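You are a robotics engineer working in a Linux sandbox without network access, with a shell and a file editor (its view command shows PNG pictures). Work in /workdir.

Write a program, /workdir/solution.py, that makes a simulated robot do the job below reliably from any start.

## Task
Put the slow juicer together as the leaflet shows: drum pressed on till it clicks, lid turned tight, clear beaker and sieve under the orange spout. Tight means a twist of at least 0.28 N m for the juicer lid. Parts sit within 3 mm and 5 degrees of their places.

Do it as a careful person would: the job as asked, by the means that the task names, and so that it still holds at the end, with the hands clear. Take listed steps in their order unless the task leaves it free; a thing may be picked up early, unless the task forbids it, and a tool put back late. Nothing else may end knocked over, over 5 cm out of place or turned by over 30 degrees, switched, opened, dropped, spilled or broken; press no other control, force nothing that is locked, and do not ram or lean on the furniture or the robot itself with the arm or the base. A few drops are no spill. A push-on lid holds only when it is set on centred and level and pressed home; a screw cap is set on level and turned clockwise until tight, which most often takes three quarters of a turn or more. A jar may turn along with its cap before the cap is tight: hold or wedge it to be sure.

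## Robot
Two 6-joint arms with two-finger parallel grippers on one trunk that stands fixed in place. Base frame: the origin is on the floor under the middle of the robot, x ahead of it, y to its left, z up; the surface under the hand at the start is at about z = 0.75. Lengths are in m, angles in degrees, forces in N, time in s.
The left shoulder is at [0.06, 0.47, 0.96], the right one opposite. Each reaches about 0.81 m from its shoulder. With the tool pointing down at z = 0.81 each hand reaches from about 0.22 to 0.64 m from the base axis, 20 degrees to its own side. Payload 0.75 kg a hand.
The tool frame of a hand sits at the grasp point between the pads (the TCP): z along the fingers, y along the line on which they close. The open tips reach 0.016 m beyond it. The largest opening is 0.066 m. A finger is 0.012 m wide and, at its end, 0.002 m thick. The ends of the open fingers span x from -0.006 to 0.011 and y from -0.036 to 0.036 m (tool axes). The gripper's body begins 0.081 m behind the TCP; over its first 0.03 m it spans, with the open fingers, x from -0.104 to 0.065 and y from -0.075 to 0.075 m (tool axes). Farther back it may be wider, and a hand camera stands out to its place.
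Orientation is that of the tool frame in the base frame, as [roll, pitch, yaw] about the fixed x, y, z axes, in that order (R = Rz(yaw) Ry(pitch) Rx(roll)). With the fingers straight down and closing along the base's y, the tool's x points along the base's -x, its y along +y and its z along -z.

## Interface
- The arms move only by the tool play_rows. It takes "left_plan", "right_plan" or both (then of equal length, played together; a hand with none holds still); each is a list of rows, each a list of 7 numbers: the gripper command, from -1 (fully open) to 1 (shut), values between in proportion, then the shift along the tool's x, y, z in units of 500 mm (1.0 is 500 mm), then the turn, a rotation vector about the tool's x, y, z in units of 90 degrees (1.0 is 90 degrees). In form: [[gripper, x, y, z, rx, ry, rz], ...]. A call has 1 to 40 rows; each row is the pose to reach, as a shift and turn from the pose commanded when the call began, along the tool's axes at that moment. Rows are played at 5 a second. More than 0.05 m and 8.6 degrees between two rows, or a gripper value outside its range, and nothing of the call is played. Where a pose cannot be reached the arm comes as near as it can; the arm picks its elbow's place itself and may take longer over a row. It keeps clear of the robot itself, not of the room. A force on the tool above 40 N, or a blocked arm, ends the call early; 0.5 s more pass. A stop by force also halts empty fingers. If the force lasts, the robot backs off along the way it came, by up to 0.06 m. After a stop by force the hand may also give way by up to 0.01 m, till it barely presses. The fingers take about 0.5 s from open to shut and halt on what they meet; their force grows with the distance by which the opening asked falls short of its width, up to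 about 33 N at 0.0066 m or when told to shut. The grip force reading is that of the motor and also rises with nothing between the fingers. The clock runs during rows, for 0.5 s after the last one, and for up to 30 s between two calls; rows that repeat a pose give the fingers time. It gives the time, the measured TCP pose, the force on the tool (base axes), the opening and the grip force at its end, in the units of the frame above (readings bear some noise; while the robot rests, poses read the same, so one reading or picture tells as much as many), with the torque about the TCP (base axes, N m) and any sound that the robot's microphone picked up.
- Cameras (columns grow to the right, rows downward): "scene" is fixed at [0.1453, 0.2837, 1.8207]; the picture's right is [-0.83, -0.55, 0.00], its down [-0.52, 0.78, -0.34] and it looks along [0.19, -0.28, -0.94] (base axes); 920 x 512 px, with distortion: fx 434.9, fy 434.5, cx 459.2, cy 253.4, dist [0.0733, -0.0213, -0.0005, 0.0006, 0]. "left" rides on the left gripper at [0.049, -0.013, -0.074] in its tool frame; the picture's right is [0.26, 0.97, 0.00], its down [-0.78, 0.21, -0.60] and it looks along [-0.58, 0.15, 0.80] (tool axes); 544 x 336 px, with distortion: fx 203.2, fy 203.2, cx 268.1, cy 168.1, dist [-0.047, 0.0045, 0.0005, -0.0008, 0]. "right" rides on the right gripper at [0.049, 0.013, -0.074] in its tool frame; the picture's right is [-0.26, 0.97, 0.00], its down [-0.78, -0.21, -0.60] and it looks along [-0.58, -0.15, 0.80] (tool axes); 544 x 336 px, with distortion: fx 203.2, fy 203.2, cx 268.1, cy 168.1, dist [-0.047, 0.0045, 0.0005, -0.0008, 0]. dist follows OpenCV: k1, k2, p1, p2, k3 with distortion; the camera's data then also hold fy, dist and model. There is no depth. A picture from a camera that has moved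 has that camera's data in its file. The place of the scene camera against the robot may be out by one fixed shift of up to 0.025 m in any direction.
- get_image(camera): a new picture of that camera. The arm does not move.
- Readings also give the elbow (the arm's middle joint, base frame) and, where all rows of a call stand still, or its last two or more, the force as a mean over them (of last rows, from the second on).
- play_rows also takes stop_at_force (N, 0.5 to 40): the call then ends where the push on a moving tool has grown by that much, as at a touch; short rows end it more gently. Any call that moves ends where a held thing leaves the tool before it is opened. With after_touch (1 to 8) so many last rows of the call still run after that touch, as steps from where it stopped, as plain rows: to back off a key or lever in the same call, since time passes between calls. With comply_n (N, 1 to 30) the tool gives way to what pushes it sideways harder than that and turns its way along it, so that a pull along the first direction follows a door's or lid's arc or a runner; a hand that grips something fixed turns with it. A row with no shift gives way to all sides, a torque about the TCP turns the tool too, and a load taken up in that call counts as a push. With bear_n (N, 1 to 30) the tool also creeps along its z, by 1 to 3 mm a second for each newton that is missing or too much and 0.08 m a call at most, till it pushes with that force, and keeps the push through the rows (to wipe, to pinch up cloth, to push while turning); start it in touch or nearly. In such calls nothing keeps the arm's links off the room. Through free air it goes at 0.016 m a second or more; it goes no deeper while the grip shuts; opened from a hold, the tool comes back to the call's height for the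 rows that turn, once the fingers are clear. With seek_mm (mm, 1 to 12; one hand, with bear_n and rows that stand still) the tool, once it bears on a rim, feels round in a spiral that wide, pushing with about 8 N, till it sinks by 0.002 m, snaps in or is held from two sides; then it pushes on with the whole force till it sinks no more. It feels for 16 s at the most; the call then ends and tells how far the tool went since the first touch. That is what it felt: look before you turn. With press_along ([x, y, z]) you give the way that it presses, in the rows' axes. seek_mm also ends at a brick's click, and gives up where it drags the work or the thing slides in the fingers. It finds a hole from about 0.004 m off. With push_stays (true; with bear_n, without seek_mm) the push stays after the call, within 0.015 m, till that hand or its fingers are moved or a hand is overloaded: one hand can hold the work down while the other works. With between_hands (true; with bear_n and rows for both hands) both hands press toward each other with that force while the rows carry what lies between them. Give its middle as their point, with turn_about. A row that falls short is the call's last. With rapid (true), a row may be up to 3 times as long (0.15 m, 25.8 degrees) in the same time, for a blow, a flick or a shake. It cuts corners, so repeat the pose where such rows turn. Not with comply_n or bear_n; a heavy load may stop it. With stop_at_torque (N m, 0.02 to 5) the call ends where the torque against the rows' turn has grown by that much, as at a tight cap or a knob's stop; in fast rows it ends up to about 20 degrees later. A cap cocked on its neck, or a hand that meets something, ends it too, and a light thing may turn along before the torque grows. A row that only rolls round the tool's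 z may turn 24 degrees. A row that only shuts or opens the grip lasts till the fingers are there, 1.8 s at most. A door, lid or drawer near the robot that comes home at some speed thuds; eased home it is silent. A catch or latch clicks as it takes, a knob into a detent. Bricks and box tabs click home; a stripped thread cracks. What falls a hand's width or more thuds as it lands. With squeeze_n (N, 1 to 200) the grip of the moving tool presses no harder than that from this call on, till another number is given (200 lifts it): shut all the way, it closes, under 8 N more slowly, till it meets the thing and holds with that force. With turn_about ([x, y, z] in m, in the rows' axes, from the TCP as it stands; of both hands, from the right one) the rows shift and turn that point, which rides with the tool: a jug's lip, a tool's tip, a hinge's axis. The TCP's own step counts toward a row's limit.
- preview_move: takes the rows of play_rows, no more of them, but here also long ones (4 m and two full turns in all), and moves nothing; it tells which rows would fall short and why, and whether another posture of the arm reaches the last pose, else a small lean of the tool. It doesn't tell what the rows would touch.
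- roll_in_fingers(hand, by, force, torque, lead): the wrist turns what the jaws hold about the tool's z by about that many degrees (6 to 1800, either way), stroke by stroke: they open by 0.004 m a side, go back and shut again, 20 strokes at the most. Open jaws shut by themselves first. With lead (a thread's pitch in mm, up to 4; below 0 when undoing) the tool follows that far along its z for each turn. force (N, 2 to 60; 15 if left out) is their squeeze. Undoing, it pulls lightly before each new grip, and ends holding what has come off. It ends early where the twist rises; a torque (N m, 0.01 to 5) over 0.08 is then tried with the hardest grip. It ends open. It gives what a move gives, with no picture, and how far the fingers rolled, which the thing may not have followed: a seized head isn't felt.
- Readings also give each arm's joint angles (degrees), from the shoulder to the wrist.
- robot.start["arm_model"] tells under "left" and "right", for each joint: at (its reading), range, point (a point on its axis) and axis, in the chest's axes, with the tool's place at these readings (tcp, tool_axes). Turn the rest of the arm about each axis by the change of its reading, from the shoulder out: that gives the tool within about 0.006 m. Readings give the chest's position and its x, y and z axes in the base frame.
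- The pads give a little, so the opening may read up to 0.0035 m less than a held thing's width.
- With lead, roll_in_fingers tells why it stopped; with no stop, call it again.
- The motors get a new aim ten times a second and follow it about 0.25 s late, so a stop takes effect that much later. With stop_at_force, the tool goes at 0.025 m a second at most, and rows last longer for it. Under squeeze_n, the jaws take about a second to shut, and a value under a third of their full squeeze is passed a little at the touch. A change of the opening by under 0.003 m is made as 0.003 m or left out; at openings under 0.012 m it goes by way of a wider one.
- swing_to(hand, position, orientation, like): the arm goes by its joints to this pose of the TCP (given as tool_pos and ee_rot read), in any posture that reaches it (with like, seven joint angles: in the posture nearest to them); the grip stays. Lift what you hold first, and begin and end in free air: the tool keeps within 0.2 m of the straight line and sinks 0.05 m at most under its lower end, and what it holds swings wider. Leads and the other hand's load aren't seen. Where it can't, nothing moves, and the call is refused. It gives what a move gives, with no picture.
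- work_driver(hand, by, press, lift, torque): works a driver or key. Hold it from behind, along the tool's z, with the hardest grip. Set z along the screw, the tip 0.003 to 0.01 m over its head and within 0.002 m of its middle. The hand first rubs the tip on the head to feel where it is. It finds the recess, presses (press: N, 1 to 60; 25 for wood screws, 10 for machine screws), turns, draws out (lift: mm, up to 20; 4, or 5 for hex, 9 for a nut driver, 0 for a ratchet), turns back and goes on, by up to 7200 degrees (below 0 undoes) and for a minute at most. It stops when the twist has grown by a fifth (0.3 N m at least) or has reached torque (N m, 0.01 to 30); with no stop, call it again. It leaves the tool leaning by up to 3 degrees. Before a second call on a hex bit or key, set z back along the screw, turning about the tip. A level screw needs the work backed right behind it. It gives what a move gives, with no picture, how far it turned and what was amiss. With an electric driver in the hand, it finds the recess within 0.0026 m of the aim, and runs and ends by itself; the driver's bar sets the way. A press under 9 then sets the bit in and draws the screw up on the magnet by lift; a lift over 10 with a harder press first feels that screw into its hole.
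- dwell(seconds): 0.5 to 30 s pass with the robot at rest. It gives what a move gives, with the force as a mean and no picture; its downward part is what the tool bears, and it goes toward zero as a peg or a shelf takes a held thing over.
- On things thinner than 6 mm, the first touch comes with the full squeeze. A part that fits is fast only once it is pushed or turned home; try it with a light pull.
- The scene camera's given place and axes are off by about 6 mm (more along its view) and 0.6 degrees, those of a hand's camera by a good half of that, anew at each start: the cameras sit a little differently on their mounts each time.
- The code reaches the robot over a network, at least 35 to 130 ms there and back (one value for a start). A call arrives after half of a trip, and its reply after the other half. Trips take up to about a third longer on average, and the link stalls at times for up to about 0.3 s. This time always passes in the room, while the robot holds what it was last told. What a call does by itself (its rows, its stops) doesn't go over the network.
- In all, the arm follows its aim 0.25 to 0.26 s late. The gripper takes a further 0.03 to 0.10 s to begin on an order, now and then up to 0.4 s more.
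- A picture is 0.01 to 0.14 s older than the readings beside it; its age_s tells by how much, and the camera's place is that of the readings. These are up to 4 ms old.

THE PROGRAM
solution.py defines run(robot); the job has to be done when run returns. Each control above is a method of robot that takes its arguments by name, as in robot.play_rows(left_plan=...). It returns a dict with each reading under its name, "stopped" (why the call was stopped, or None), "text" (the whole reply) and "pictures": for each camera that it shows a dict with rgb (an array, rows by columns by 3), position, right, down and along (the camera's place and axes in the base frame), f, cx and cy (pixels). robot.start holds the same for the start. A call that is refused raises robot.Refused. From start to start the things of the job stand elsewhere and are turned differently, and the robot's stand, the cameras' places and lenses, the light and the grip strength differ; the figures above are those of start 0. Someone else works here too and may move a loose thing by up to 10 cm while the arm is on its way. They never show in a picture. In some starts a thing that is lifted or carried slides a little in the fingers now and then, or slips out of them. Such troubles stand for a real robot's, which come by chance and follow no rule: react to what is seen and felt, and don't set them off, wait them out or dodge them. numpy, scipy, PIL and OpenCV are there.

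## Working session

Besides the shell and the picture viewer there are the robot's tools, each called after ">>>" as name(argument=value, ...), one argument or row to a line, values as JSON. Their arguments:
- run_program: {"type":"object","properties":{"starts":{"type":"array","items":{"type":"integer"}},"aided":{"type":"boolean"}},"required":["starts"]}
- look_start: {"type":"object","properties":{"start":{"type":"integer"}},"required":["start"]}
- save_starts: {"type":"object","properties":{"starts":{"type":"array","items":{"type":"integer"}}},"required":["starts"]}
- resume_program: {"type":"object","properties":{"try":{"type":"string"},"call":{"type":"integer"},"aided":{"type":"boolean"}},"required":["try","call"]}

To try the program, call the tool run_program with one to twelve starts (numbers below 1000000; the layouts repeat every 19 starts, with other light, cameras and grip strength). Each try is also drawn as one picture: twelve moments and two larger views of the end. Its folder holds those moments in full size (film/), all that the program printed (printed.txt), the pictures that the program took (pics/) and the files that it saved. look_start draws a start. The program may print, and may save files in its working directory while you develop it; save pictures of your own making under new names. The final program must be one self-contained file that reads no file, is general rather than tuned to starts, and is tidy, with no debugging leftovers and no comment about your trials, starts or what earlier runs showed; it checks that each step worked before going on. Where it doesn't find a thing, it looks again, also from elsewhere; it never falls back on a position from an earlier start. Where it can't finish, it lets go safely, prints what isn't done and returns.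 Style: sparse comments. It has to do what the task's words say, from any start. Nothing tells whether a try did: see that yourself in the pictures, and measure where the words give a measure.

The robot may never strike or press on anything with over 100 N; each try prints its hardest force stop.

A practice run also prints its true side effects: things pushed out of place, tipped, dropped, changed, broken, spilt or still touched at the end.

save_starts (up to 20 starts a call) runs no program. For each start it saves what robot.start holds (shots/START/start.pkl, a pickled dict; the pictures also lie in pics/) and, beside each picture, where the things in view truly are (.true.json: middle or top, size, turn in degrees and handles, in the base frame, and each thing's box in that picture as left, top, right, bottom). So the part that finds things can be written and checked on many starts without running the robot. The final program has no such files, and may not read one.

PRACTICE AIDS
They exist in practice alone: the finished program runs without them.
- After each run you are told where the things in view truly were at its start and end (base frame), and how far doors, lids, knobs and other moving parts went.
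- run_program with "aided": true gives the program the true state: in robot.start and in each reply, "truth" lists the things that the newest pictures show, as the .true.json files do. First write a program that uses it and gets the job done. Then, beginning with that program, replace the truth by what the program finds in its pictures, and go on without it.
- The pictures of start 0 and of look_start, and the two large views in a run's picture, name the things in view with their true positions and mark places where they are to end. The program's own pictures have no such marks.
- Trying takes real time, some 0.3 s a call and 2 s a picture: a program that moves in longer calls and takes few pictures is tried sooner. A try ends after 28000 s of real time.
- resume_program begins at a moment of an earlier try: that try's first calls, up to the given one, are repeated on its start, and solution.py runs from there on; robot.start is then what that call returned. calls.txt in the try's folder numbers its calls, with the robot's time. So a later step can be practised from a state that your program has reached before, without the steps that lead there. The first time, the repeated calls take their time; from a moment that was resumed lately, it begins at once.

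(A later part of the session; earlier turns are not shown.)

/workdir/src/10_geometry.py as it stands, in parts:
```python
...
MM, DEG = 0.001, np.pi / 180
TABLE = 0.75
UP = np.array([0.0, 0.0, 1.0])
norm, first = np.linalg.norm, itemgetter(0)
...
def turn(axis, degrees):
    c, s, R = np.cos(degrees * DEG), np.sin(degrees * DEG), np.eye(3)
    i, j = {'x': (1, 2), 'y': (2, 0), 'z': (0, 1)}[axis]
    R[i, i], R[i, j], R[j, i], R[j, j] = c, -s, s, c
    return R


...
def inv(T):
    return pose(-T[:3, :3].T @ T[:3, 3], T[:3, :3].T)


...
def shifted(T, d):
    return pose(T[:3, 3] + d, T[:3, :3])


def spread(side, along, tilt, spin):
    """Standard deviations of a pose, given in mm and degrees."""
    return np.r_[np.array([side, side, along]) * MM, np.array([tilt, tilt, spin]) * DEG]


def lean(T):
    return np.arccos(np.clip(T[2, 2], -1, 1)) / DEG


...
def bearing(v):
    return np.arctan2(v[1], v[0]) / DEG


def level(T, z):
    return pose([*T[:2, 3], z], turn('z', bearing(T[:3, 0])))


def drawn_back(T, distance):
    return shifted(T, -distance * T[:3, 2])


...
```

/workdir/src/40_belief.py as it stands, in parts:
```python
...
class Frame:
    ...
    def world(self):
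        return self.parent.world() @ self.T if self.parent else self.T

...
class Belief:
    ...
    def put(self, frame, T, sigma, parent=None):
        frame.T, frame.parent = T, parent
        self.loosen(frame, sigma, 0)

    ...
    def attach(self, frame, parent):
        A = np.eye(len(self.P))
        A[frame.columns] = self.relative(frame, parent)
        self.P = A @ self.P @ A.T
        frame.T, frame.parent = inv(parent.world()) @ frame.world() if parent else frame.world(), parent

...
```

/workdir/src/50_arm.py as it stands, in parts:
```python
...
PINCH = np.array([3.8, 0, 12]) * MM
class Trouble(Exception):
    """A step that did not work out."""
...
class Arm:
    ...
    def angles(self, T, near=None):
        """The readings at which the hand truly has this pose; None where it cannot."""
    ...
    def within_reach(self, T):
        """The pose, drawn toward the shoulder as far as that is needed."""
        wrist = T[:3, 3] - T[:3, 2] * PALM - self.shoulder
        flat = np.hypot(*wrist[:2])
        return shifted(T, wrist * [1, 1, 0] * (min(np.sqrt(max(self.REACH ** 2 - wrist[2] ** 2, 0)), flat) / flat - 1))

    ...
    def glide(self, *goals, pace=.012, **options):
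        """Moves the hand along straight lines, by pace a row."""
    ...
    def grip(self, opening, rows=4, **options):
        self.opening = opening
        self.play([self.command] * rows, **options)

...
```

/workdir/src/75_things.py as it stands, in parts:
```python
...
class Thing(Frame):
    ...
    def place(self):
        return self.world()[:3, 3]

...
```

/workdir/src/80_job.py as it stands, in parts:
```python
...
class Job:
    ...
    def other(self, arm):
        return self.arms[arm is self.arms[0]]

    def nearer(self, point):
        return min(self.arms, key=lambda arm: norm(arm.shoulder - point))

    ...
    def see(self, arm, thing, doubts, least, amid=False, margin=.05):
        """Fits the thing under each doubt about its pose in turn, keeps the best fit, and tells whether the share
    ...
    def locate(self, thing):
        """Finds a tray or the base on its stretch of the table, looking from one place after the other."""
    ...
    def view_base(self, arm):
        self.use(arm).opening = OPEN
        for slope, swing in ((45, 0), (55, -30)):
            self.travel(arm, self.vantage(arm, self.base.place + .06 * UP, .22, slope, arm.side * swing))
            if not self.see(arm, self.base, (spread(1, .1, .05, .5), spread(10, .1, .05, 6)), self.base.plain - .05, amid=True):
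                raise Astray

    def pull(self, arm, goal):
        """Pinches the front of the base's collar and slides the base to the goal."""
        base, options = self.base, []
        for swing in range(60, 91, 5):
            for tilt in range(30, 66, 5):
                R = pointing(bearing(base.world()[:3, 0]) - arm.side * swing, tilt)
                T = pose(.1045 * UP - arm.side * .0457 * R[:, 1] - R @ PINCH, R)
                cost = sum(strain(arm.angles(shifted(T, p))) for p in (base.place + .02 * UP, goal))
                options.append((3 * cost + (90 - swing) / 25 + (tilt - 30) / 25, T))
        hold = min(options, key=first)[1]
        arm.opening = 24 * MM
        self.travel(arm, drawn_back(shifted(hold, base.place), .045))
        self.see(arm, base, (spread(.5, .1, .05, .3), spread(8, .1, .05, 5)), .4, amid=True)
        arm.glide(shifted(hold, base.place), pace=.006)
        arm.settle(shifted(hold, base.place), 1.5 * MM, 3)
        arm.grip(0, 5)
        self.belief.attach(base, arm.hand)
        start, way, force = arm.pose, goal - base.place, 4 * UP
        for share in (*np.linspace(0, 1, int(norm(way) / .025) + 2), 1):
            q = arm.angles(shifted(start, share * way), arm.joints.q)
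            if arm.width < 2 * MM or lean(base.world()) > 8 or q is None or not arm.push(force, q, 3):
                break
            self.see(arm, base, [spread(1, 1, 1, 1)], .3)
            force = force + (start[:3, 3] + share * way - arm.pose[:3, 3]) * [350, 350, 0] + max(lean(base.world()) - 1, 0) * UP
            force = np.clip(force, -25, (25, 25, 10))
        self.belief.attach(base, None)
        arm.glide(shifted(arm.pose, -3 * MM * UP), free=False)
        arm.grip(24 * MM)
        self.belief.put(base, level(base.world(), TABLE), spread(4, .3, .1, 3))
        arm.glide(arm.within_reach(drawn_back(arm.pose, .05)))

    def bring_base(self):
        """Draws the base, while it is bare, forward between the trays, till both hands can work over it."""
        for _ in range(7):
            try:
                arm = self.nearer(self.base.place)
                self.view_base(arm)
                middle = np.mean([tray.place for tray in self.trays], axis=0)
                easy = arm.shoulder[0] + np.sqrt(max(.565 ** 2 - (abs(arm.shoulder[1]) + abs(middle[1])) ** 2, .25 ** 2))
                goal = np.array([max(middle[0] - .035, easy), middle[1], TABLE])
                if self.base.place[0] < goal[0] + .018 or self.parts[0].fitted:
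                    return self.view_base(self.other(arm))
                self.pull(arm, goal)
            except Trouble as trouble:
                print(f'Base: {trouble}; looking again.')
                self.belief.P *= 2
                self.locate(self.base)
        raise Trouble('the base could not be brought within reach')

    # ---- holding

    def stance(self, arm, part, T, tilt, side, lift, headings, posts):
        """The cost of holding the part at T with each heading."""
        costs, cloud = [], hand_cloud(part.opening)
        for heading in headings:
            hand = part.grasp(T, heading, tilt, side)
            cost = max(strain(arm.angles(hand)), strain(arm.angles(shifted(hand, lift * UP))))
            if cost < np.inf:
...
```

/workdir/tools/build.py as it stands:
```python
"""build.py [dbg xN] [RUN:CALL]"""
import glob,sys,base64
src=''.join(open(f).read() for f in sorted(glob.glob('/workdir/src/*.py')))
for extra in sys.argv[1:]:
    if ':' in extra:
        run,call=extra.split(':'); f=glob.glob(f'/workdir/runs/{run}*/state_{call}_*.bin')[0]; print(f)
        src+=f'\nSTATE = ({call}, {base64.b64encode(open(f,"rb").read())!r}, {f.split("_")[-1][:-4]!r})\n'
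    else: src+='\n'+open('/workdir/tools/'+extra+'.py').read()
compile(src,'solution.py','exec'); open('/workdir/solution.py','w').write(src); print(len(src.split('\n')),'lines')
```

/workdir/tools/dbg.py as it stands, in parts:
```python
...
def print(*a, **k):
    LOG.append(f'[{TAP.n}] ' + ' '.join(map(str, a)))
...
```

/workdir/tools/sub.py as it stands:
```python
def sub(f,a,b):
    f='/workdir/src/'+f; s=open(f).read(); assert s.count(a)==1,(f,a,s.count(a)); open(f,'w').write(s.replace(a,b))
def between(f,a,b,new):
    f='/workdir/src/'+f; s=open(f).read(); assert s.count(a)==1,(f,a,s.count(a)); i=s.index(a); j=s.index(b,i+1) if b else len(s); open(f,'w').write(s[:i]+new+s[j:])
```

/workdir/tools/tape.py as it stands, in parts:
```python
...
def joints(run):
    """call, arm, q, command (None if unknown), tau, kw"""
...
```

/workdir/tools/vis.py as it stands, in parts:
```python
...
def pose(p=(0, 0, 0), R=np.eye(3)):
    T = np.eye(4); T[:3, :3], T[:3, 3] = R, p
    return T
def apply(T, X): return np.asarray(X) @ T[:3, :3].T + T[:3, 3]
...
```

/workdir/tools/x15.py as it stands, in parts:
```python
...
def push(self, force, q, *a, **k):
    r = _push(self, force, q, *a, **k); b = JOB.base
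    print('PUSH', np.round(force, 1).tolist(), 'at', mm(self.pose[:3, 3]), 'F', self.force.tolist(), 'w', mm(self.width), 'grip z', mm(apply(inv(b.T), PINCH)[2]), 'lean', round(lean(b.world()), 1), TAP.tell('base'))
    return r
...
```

View /workdir/view/m.png

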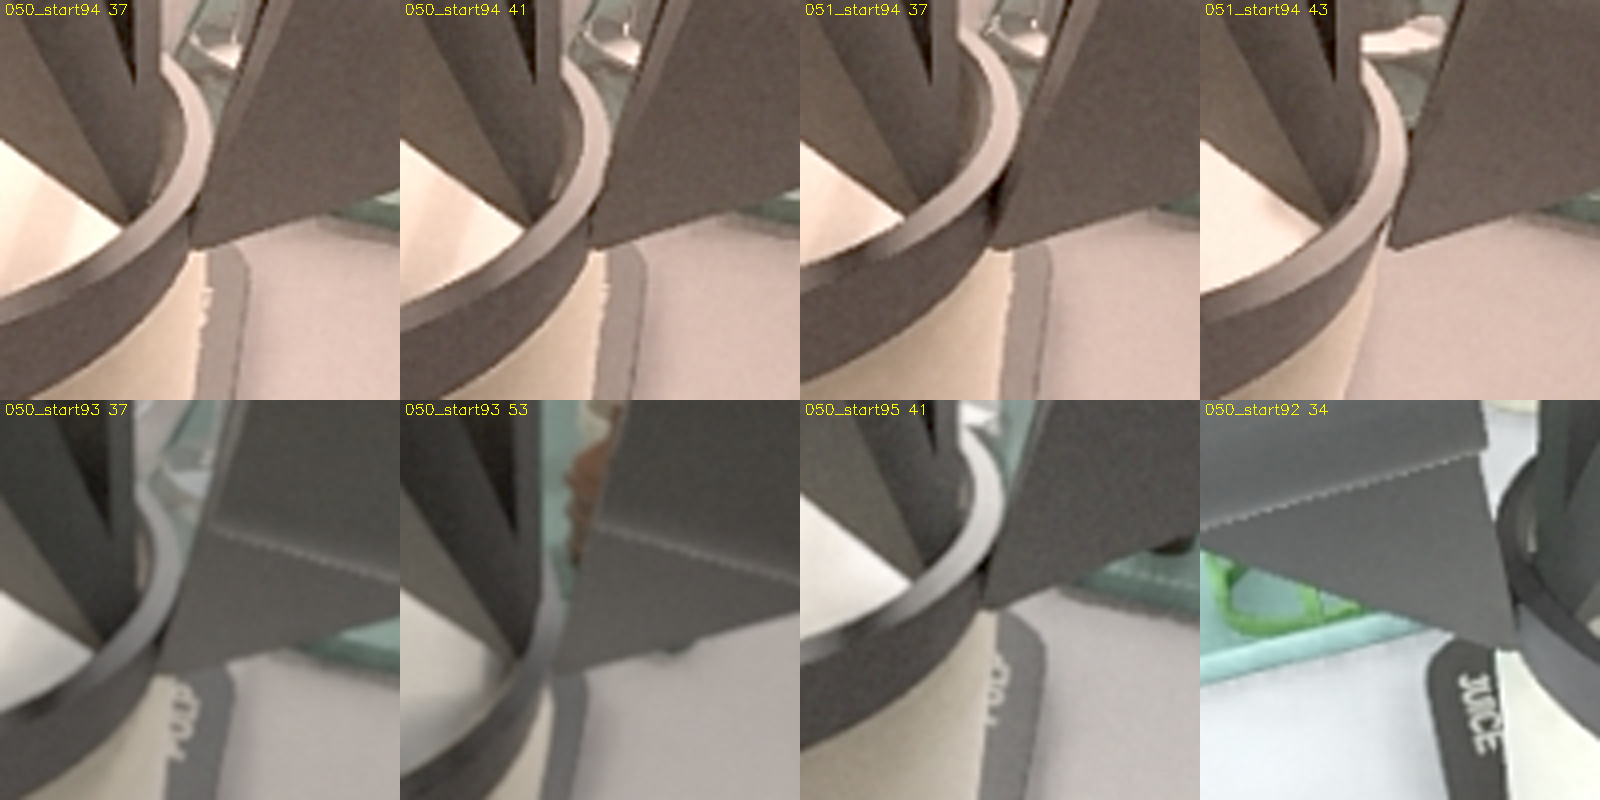

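```bash
cd /workdir/tools; PYTHONPATH=. python3 - <<'EOF'
from sub import *
between('80_job.py', "        self.belief.attach(base, arm.hand)\n        start, way, force", "    def bring_base", '''        self.belief.attach(base, arm.hand)
        base.pivot = pose(apply(inv(base.T), PINCH))
        start, way = arm.pose, goal - base.place
        force = 9 * (way / norm(way) + UP)
        for share in (*np.linspace(0, 1, int(norm(way) / .025) + 2), 1):
            q = arm.angles(shifted(start, share * way), arm.joints.q)
            if q is None or not arm.push(force, q, 4) or arm.width < 2 * MM:
                break
            self.see(arm, base, [spread(.7, 1, 1, 1), spread(1, 1, 5, 2)], .3)
            miss, leaning = start[:3, 3] + share * way - arm.pose[:3, 3], lean(base.world())
            if leaning > 8 or miss[2] < -6 * MM:
                break
            force = np.clip(force + miss * [300, 300, 0] + .7 * max(leaning - 1, 0) * UP, -28, (28, 28, 15))
        self.belief.attach(base, None)
        arm.glide(arm.pose, free=False)
        arm.grip(24 * MM)
        front, base.pivot = apply(base.world(), [-.059, 0, 0]), np.eye(4)
        self.belief.put(base, level(pose(front, base.world()[:3, :3]), TABLE) @ pose([.059, 0, 0]), spread(4, .3, .1, 3))
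        arm.glide(arm.within_reach(drawn_back(arm.pose, .05)))

''')
sub('80_job.py', "T = pose(.1045 * UP - arm.side", "T = pose(.106 * UP - arm.side")
EOF
cd ..; python3 tools/build.py dbg x15 050_start94:23
```

```text
/workdir/runs/050_start94/state_23_found.bin
1735 lines
```

>>> resume_program(
  try="050_start94",
  call=23,
  aided=true,
)

```text
start 94: the program ran to its end; ended at 187 s after 65 calls; force stops 0; side effects: none; picture: runs/052_start94/film.png
truly, at the start (base frame, m): slow juicer base middle [0.5, 0.055, 0.813], turned -90.0 degrees; green wiper cage middle [0.427, 0.282, 0.781], turned -91.0 degrees; clear juice beaker middle [0.319, 0.49, 0.786], turned -91.0 degrees; froth sieve middle [0.317, 0.396, 0.769], turned -91.0 degrees; orange seal middle [0.316, 0.314, 0.759], turned -91.0 degrees; cone strainer middle [0.442, -0.282, 0.786], turned -91.0 degrees; black pulp beaker middle [0.441, -0.376, 0.786], turned -91.0 degrees; brown auger middle [0.326, -0.165, 0.788], turned -91.0 degrees; cream feed cone middle [0.331, -0.257, 0.771], turned -91.0 degrees; black pusher middle [0.329, -0.351, 0.79], turned -91.0 degrees; juicing drum middle [0.43, 0.439, 0.779], turned -91.0 degrees; juicer lid middle [0.438, -0.172, 0.796], turned -91.0 degrees; right juicer tray middle [0.386, -0.266, 0.756], turned -91.0 degrees; bar spoon middle [0.525, -0.31, 0.754], turned 88.0 degrees; left juicer tray middle [0.375, 0.385, 0.756], turned -91.0 degrees; blue ice cream ball middle [0.613, -0.22, 0.779], turned -10.0 degrees
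truly, at the end (base frame, m): slow juicer base middle [0.335, 0.06, 0.813], turned -77.0 degrees; green wiper cage middle [0.427, 0.282, 0.781], turned -91.0 degrees; clear juice beaker middle [0.319, 0.49, 0.786], turned -91.0 degrees; froth sieve middle [0.317, 0.396, 0.769], turned -91.0 degrees; orange seal middle [0.316, 0.314, 0.759], turned -91.0 degrees; cone strainer middle [0.442, -0.282, 0.786], turned -91.0 degrees; black pulp beaker middle [0.441, -0.376, 0.786], turned -91.0 degrees; brown auger middle [0.326, -0.165, 0.788], turned -91.0 degrees; cream feed cone middle [0.331, -0.257, 0.771], turned -91.0 degrees; black pusher middle [0.329, -0.351, 0.79], turned -91.0 degrees; juicing drum middle [0.43, 0.439, 0.779], turned -91.0 degrees; juicer lid middle [0.438, -0.172, 0.796], turned -91.0 degrees; right juicer tray middle [0.386, -0.266, 0.756], turned -91.0 degrees; bar spoon middle [0.525, -0.31, 0.754], turned 88.0 degrees; green ice cream ball middle [0.631, -0.188, 0.779], turned -50.0 degrees; blue ice cream ball middle [0.613, -0.22, 0.779], turned -10.0 degrees
[28] PULL left [496.7, 64.7, 750.1] [342.5, 64.6, 750.0]
[36] PUSH [-9.0, -0.0, 9.0] at [451.8, 68.7, 869.8] F [8.7, -1.5, -4.4] w 5.0 grip z 107.1 lean 0.7 ([0.496, 0.056, 0.813], [0.75, 0.876], -89.0, 0)
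[38] PUSH [-7.9, 0.1, 9.0] at [438.9, 70.4, 870.2] F [16.4, -6.4, -6.2] w 4.6 grip z 107.4 lean 0.5 ([0.483, 0.059, 0.813], [0.75, 0.876], -88.0, 0)
[40] PUSH [-9.6, -0.4, 9.0] at [416.1, 70.4, 871.1] F [15.9, -4.1, -6.8] w 4.6 grip z 108.2 lean 0.2 ([0.462, 0.061, 0.815], [0.75, 0.88], -86.0, 2)
[42] PUSH [-11.1, -1.0, 9.2] at [391.9, 68.4, 873.1] F [16.1, -4.8, -6.0] w 3.3 grip z 108.8 lean 1.4 ([0.442, 0.061, 0.819], [0.749, 0.889], -85.0, 7)
[44] PUSH [-12.0, -0.9, 13.6] at [346.9, 47.2, 881.2] F [-0.4, -0.3, 0.5] w 0.0 grip z 111.4 lean 5.9 ([0.451, 0.062, 0.813], [0.75, 0.876], -85.0, 0)
[50] Base: the base is not where it was; looking again.
[58] PULL left [447.4, 71.2, 750.0] [342.4, 64.8, 750.0]
[63] PUSH [-9.0, -0.6, 9.0] at [402.3, 69.9, 869.9] F [5.4, 2.9, -8.0] w 4.6 grip z 107.4 lean 0.6 ([0.447, 0.063, 0.813], [0.75, 0.876], -84.0, 0)
[65] PUSH [-8.0, -0.6, 9.0] at [390.0, 70.3, 870.5] F [14.4, -4.6, -6.5] w 4.6 grip z 107.9 lean 0.7 ([0.435, 0.064, 0.813], [0.75, 0.876], -83.0, 0)
[67] PUSH [-9.7, -1.1, 9.0] at [368.8, 69.0, 870.8] F [15.8, -4.9, -5.9] w 4.6 grip z 108.5 lean 0.2 ([0.415, 0.065, 0.815], [0.75, 0.88], -82.0, 2)
[69] PUSH [-11.5, -1.6, 9.3] at [345.3, 66.2, 871.4] F [14.7, -5.5, -10.3] w 4.0 grip z 109.1 lean 1.4 ([0.393, 0.064, 0.817], [0.749, 0.884], -81.0, 4)
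[71] PUSH [-12.5, -1.8, 11.2] at [320.3, 62.9, 872.0] F [15.3, -3.6, -7.9] w 4.0 grip z 109.7 lean 3.3 ([0.367, 0.062, 0.816], [0.75, 0.882], -80.0, 3)
[73] PUSH [-12.5, -1.3, 12.5] at [301.9, 60.7, 871.9] F [14.4, -4.0, -9.5] w 3.6 grip z 110.6 lean 2.8 ([0.346, 0.061, 0.813], [0.75, 0.876], -78.0, 0)
[75] PUSH [-13.2, -0.6, 12.5] at [291.2, 58.0, 871.8] F [10.8, -3.3, -9.5] w 3.3 grip z 110.6 lean 0.3 ([0.335, 0.06, 0.813], [0.75, 0.876], -76.0, 0)
[88] DONE [333.4, 68.0, 750.0] ([0.335, 0.06, 0.813], [0.75, 0.876], -77.0, 0)
```

```bash
cd /workdir/tools; PYTHONPATH=. python3 - <<'EOF'
from sub import *
between('80_job.py', "        self.belief.attach(base, arm.hand)\n        base.pivot", "    # ---- holding", '''        self.belief.attach(base, arm.hand)
        base.pivot = pose(apply(inv(base.T), PINCH))
        start, seen, way = arm.pose, base.world(), goal - base.place
        force, pinch = 9 * way / norm(way) + 11 * UP, pose(apply(start, PINCH))
        for share in (*np.linspace(0, 1, int(norm(way) / .022) + 2), 1):
            steer = turn('z', np.clip(bearing(self.trays[0].world()[:3, 0]) - bearing(seen[:3, 0]), -6, 6))
            target = pinch @ pose(share * way, steer) @ inv(pinch) @ start
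            q = arm.angles(target, arm.joints.q)
            if q is None or not arm.push(force, q, 4) or arm.width < 2 * MM:
                break
            self.see(arm, base, [spread(.7, 1, 1, 1), spread(1, 1, 5, 2)], .3)
            seen, miss = base.world(), target[:3, 3] - arm.pose[:3, 3]
            if lean(seen) > 4.5 or miss[2] < -5 * MM:
                break
            force = np.clip(force + miss * [300, 300, 0] + max(lean(seen) - 1, 0) * UP, -28, (28, 28, 15))
        base.pivot, edge = np.eye(4), pose([-.059, 0, 0])
        self.belief.put(base, level(seen @ edge, TABLE) @ inv(edge), spread(5, .3, .1, 3))
        arm.glide(arm.pose, free=False)
        arm.grip(24 * MM)
        arm.glide(arm.within_reach(drawn_back(arm.pose, .05)))

    def bring_base(self):
        """Draws the base, while it is bare, forward between the trays, till both hands can work over it."""
        for attempt in range(14):
            try:
                arm = self.nearer(self.base.place)
                self.view_base(arm)
                middle = np.mean([tray.place for tray in self.trays], axis=0)
                easy = arm.shoulder[0] + np.sqrt(max(.565 ** 2 - (abs(arm.shoulder[1]) + abs(middle[1])) ** 2, .25 ** 2))
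                goal = np.array([max(middle[0] - .035, easy), middle[1], TABLE])
                if self.base.place[0] < goal[0] + .018 + .004 * attempt or self.parts[0].fitted:
                    return self.view_base(self.other(arm))
                self.pull(arm, goal)
            except Trouble as trouble:
                print(f'Base: {trouble}; looking again.')
                self.belief.P *= 2
                self.locate(self.base)
        raise Trouble('the base could not be brought within reach')

''')
sub('80_job.py', '''"""Pinches the front of the base's collar and slides the base to the goal."""''', '''"""Pinches the front of the base's collar and slides the base toward the goal, lifting so that it stays flat.
        Stops short where it begins to tip or the fingers creep up."""''')
EOF
cd ..; python3 tools/build.py dbg x15
```

```text
1735 lines
```

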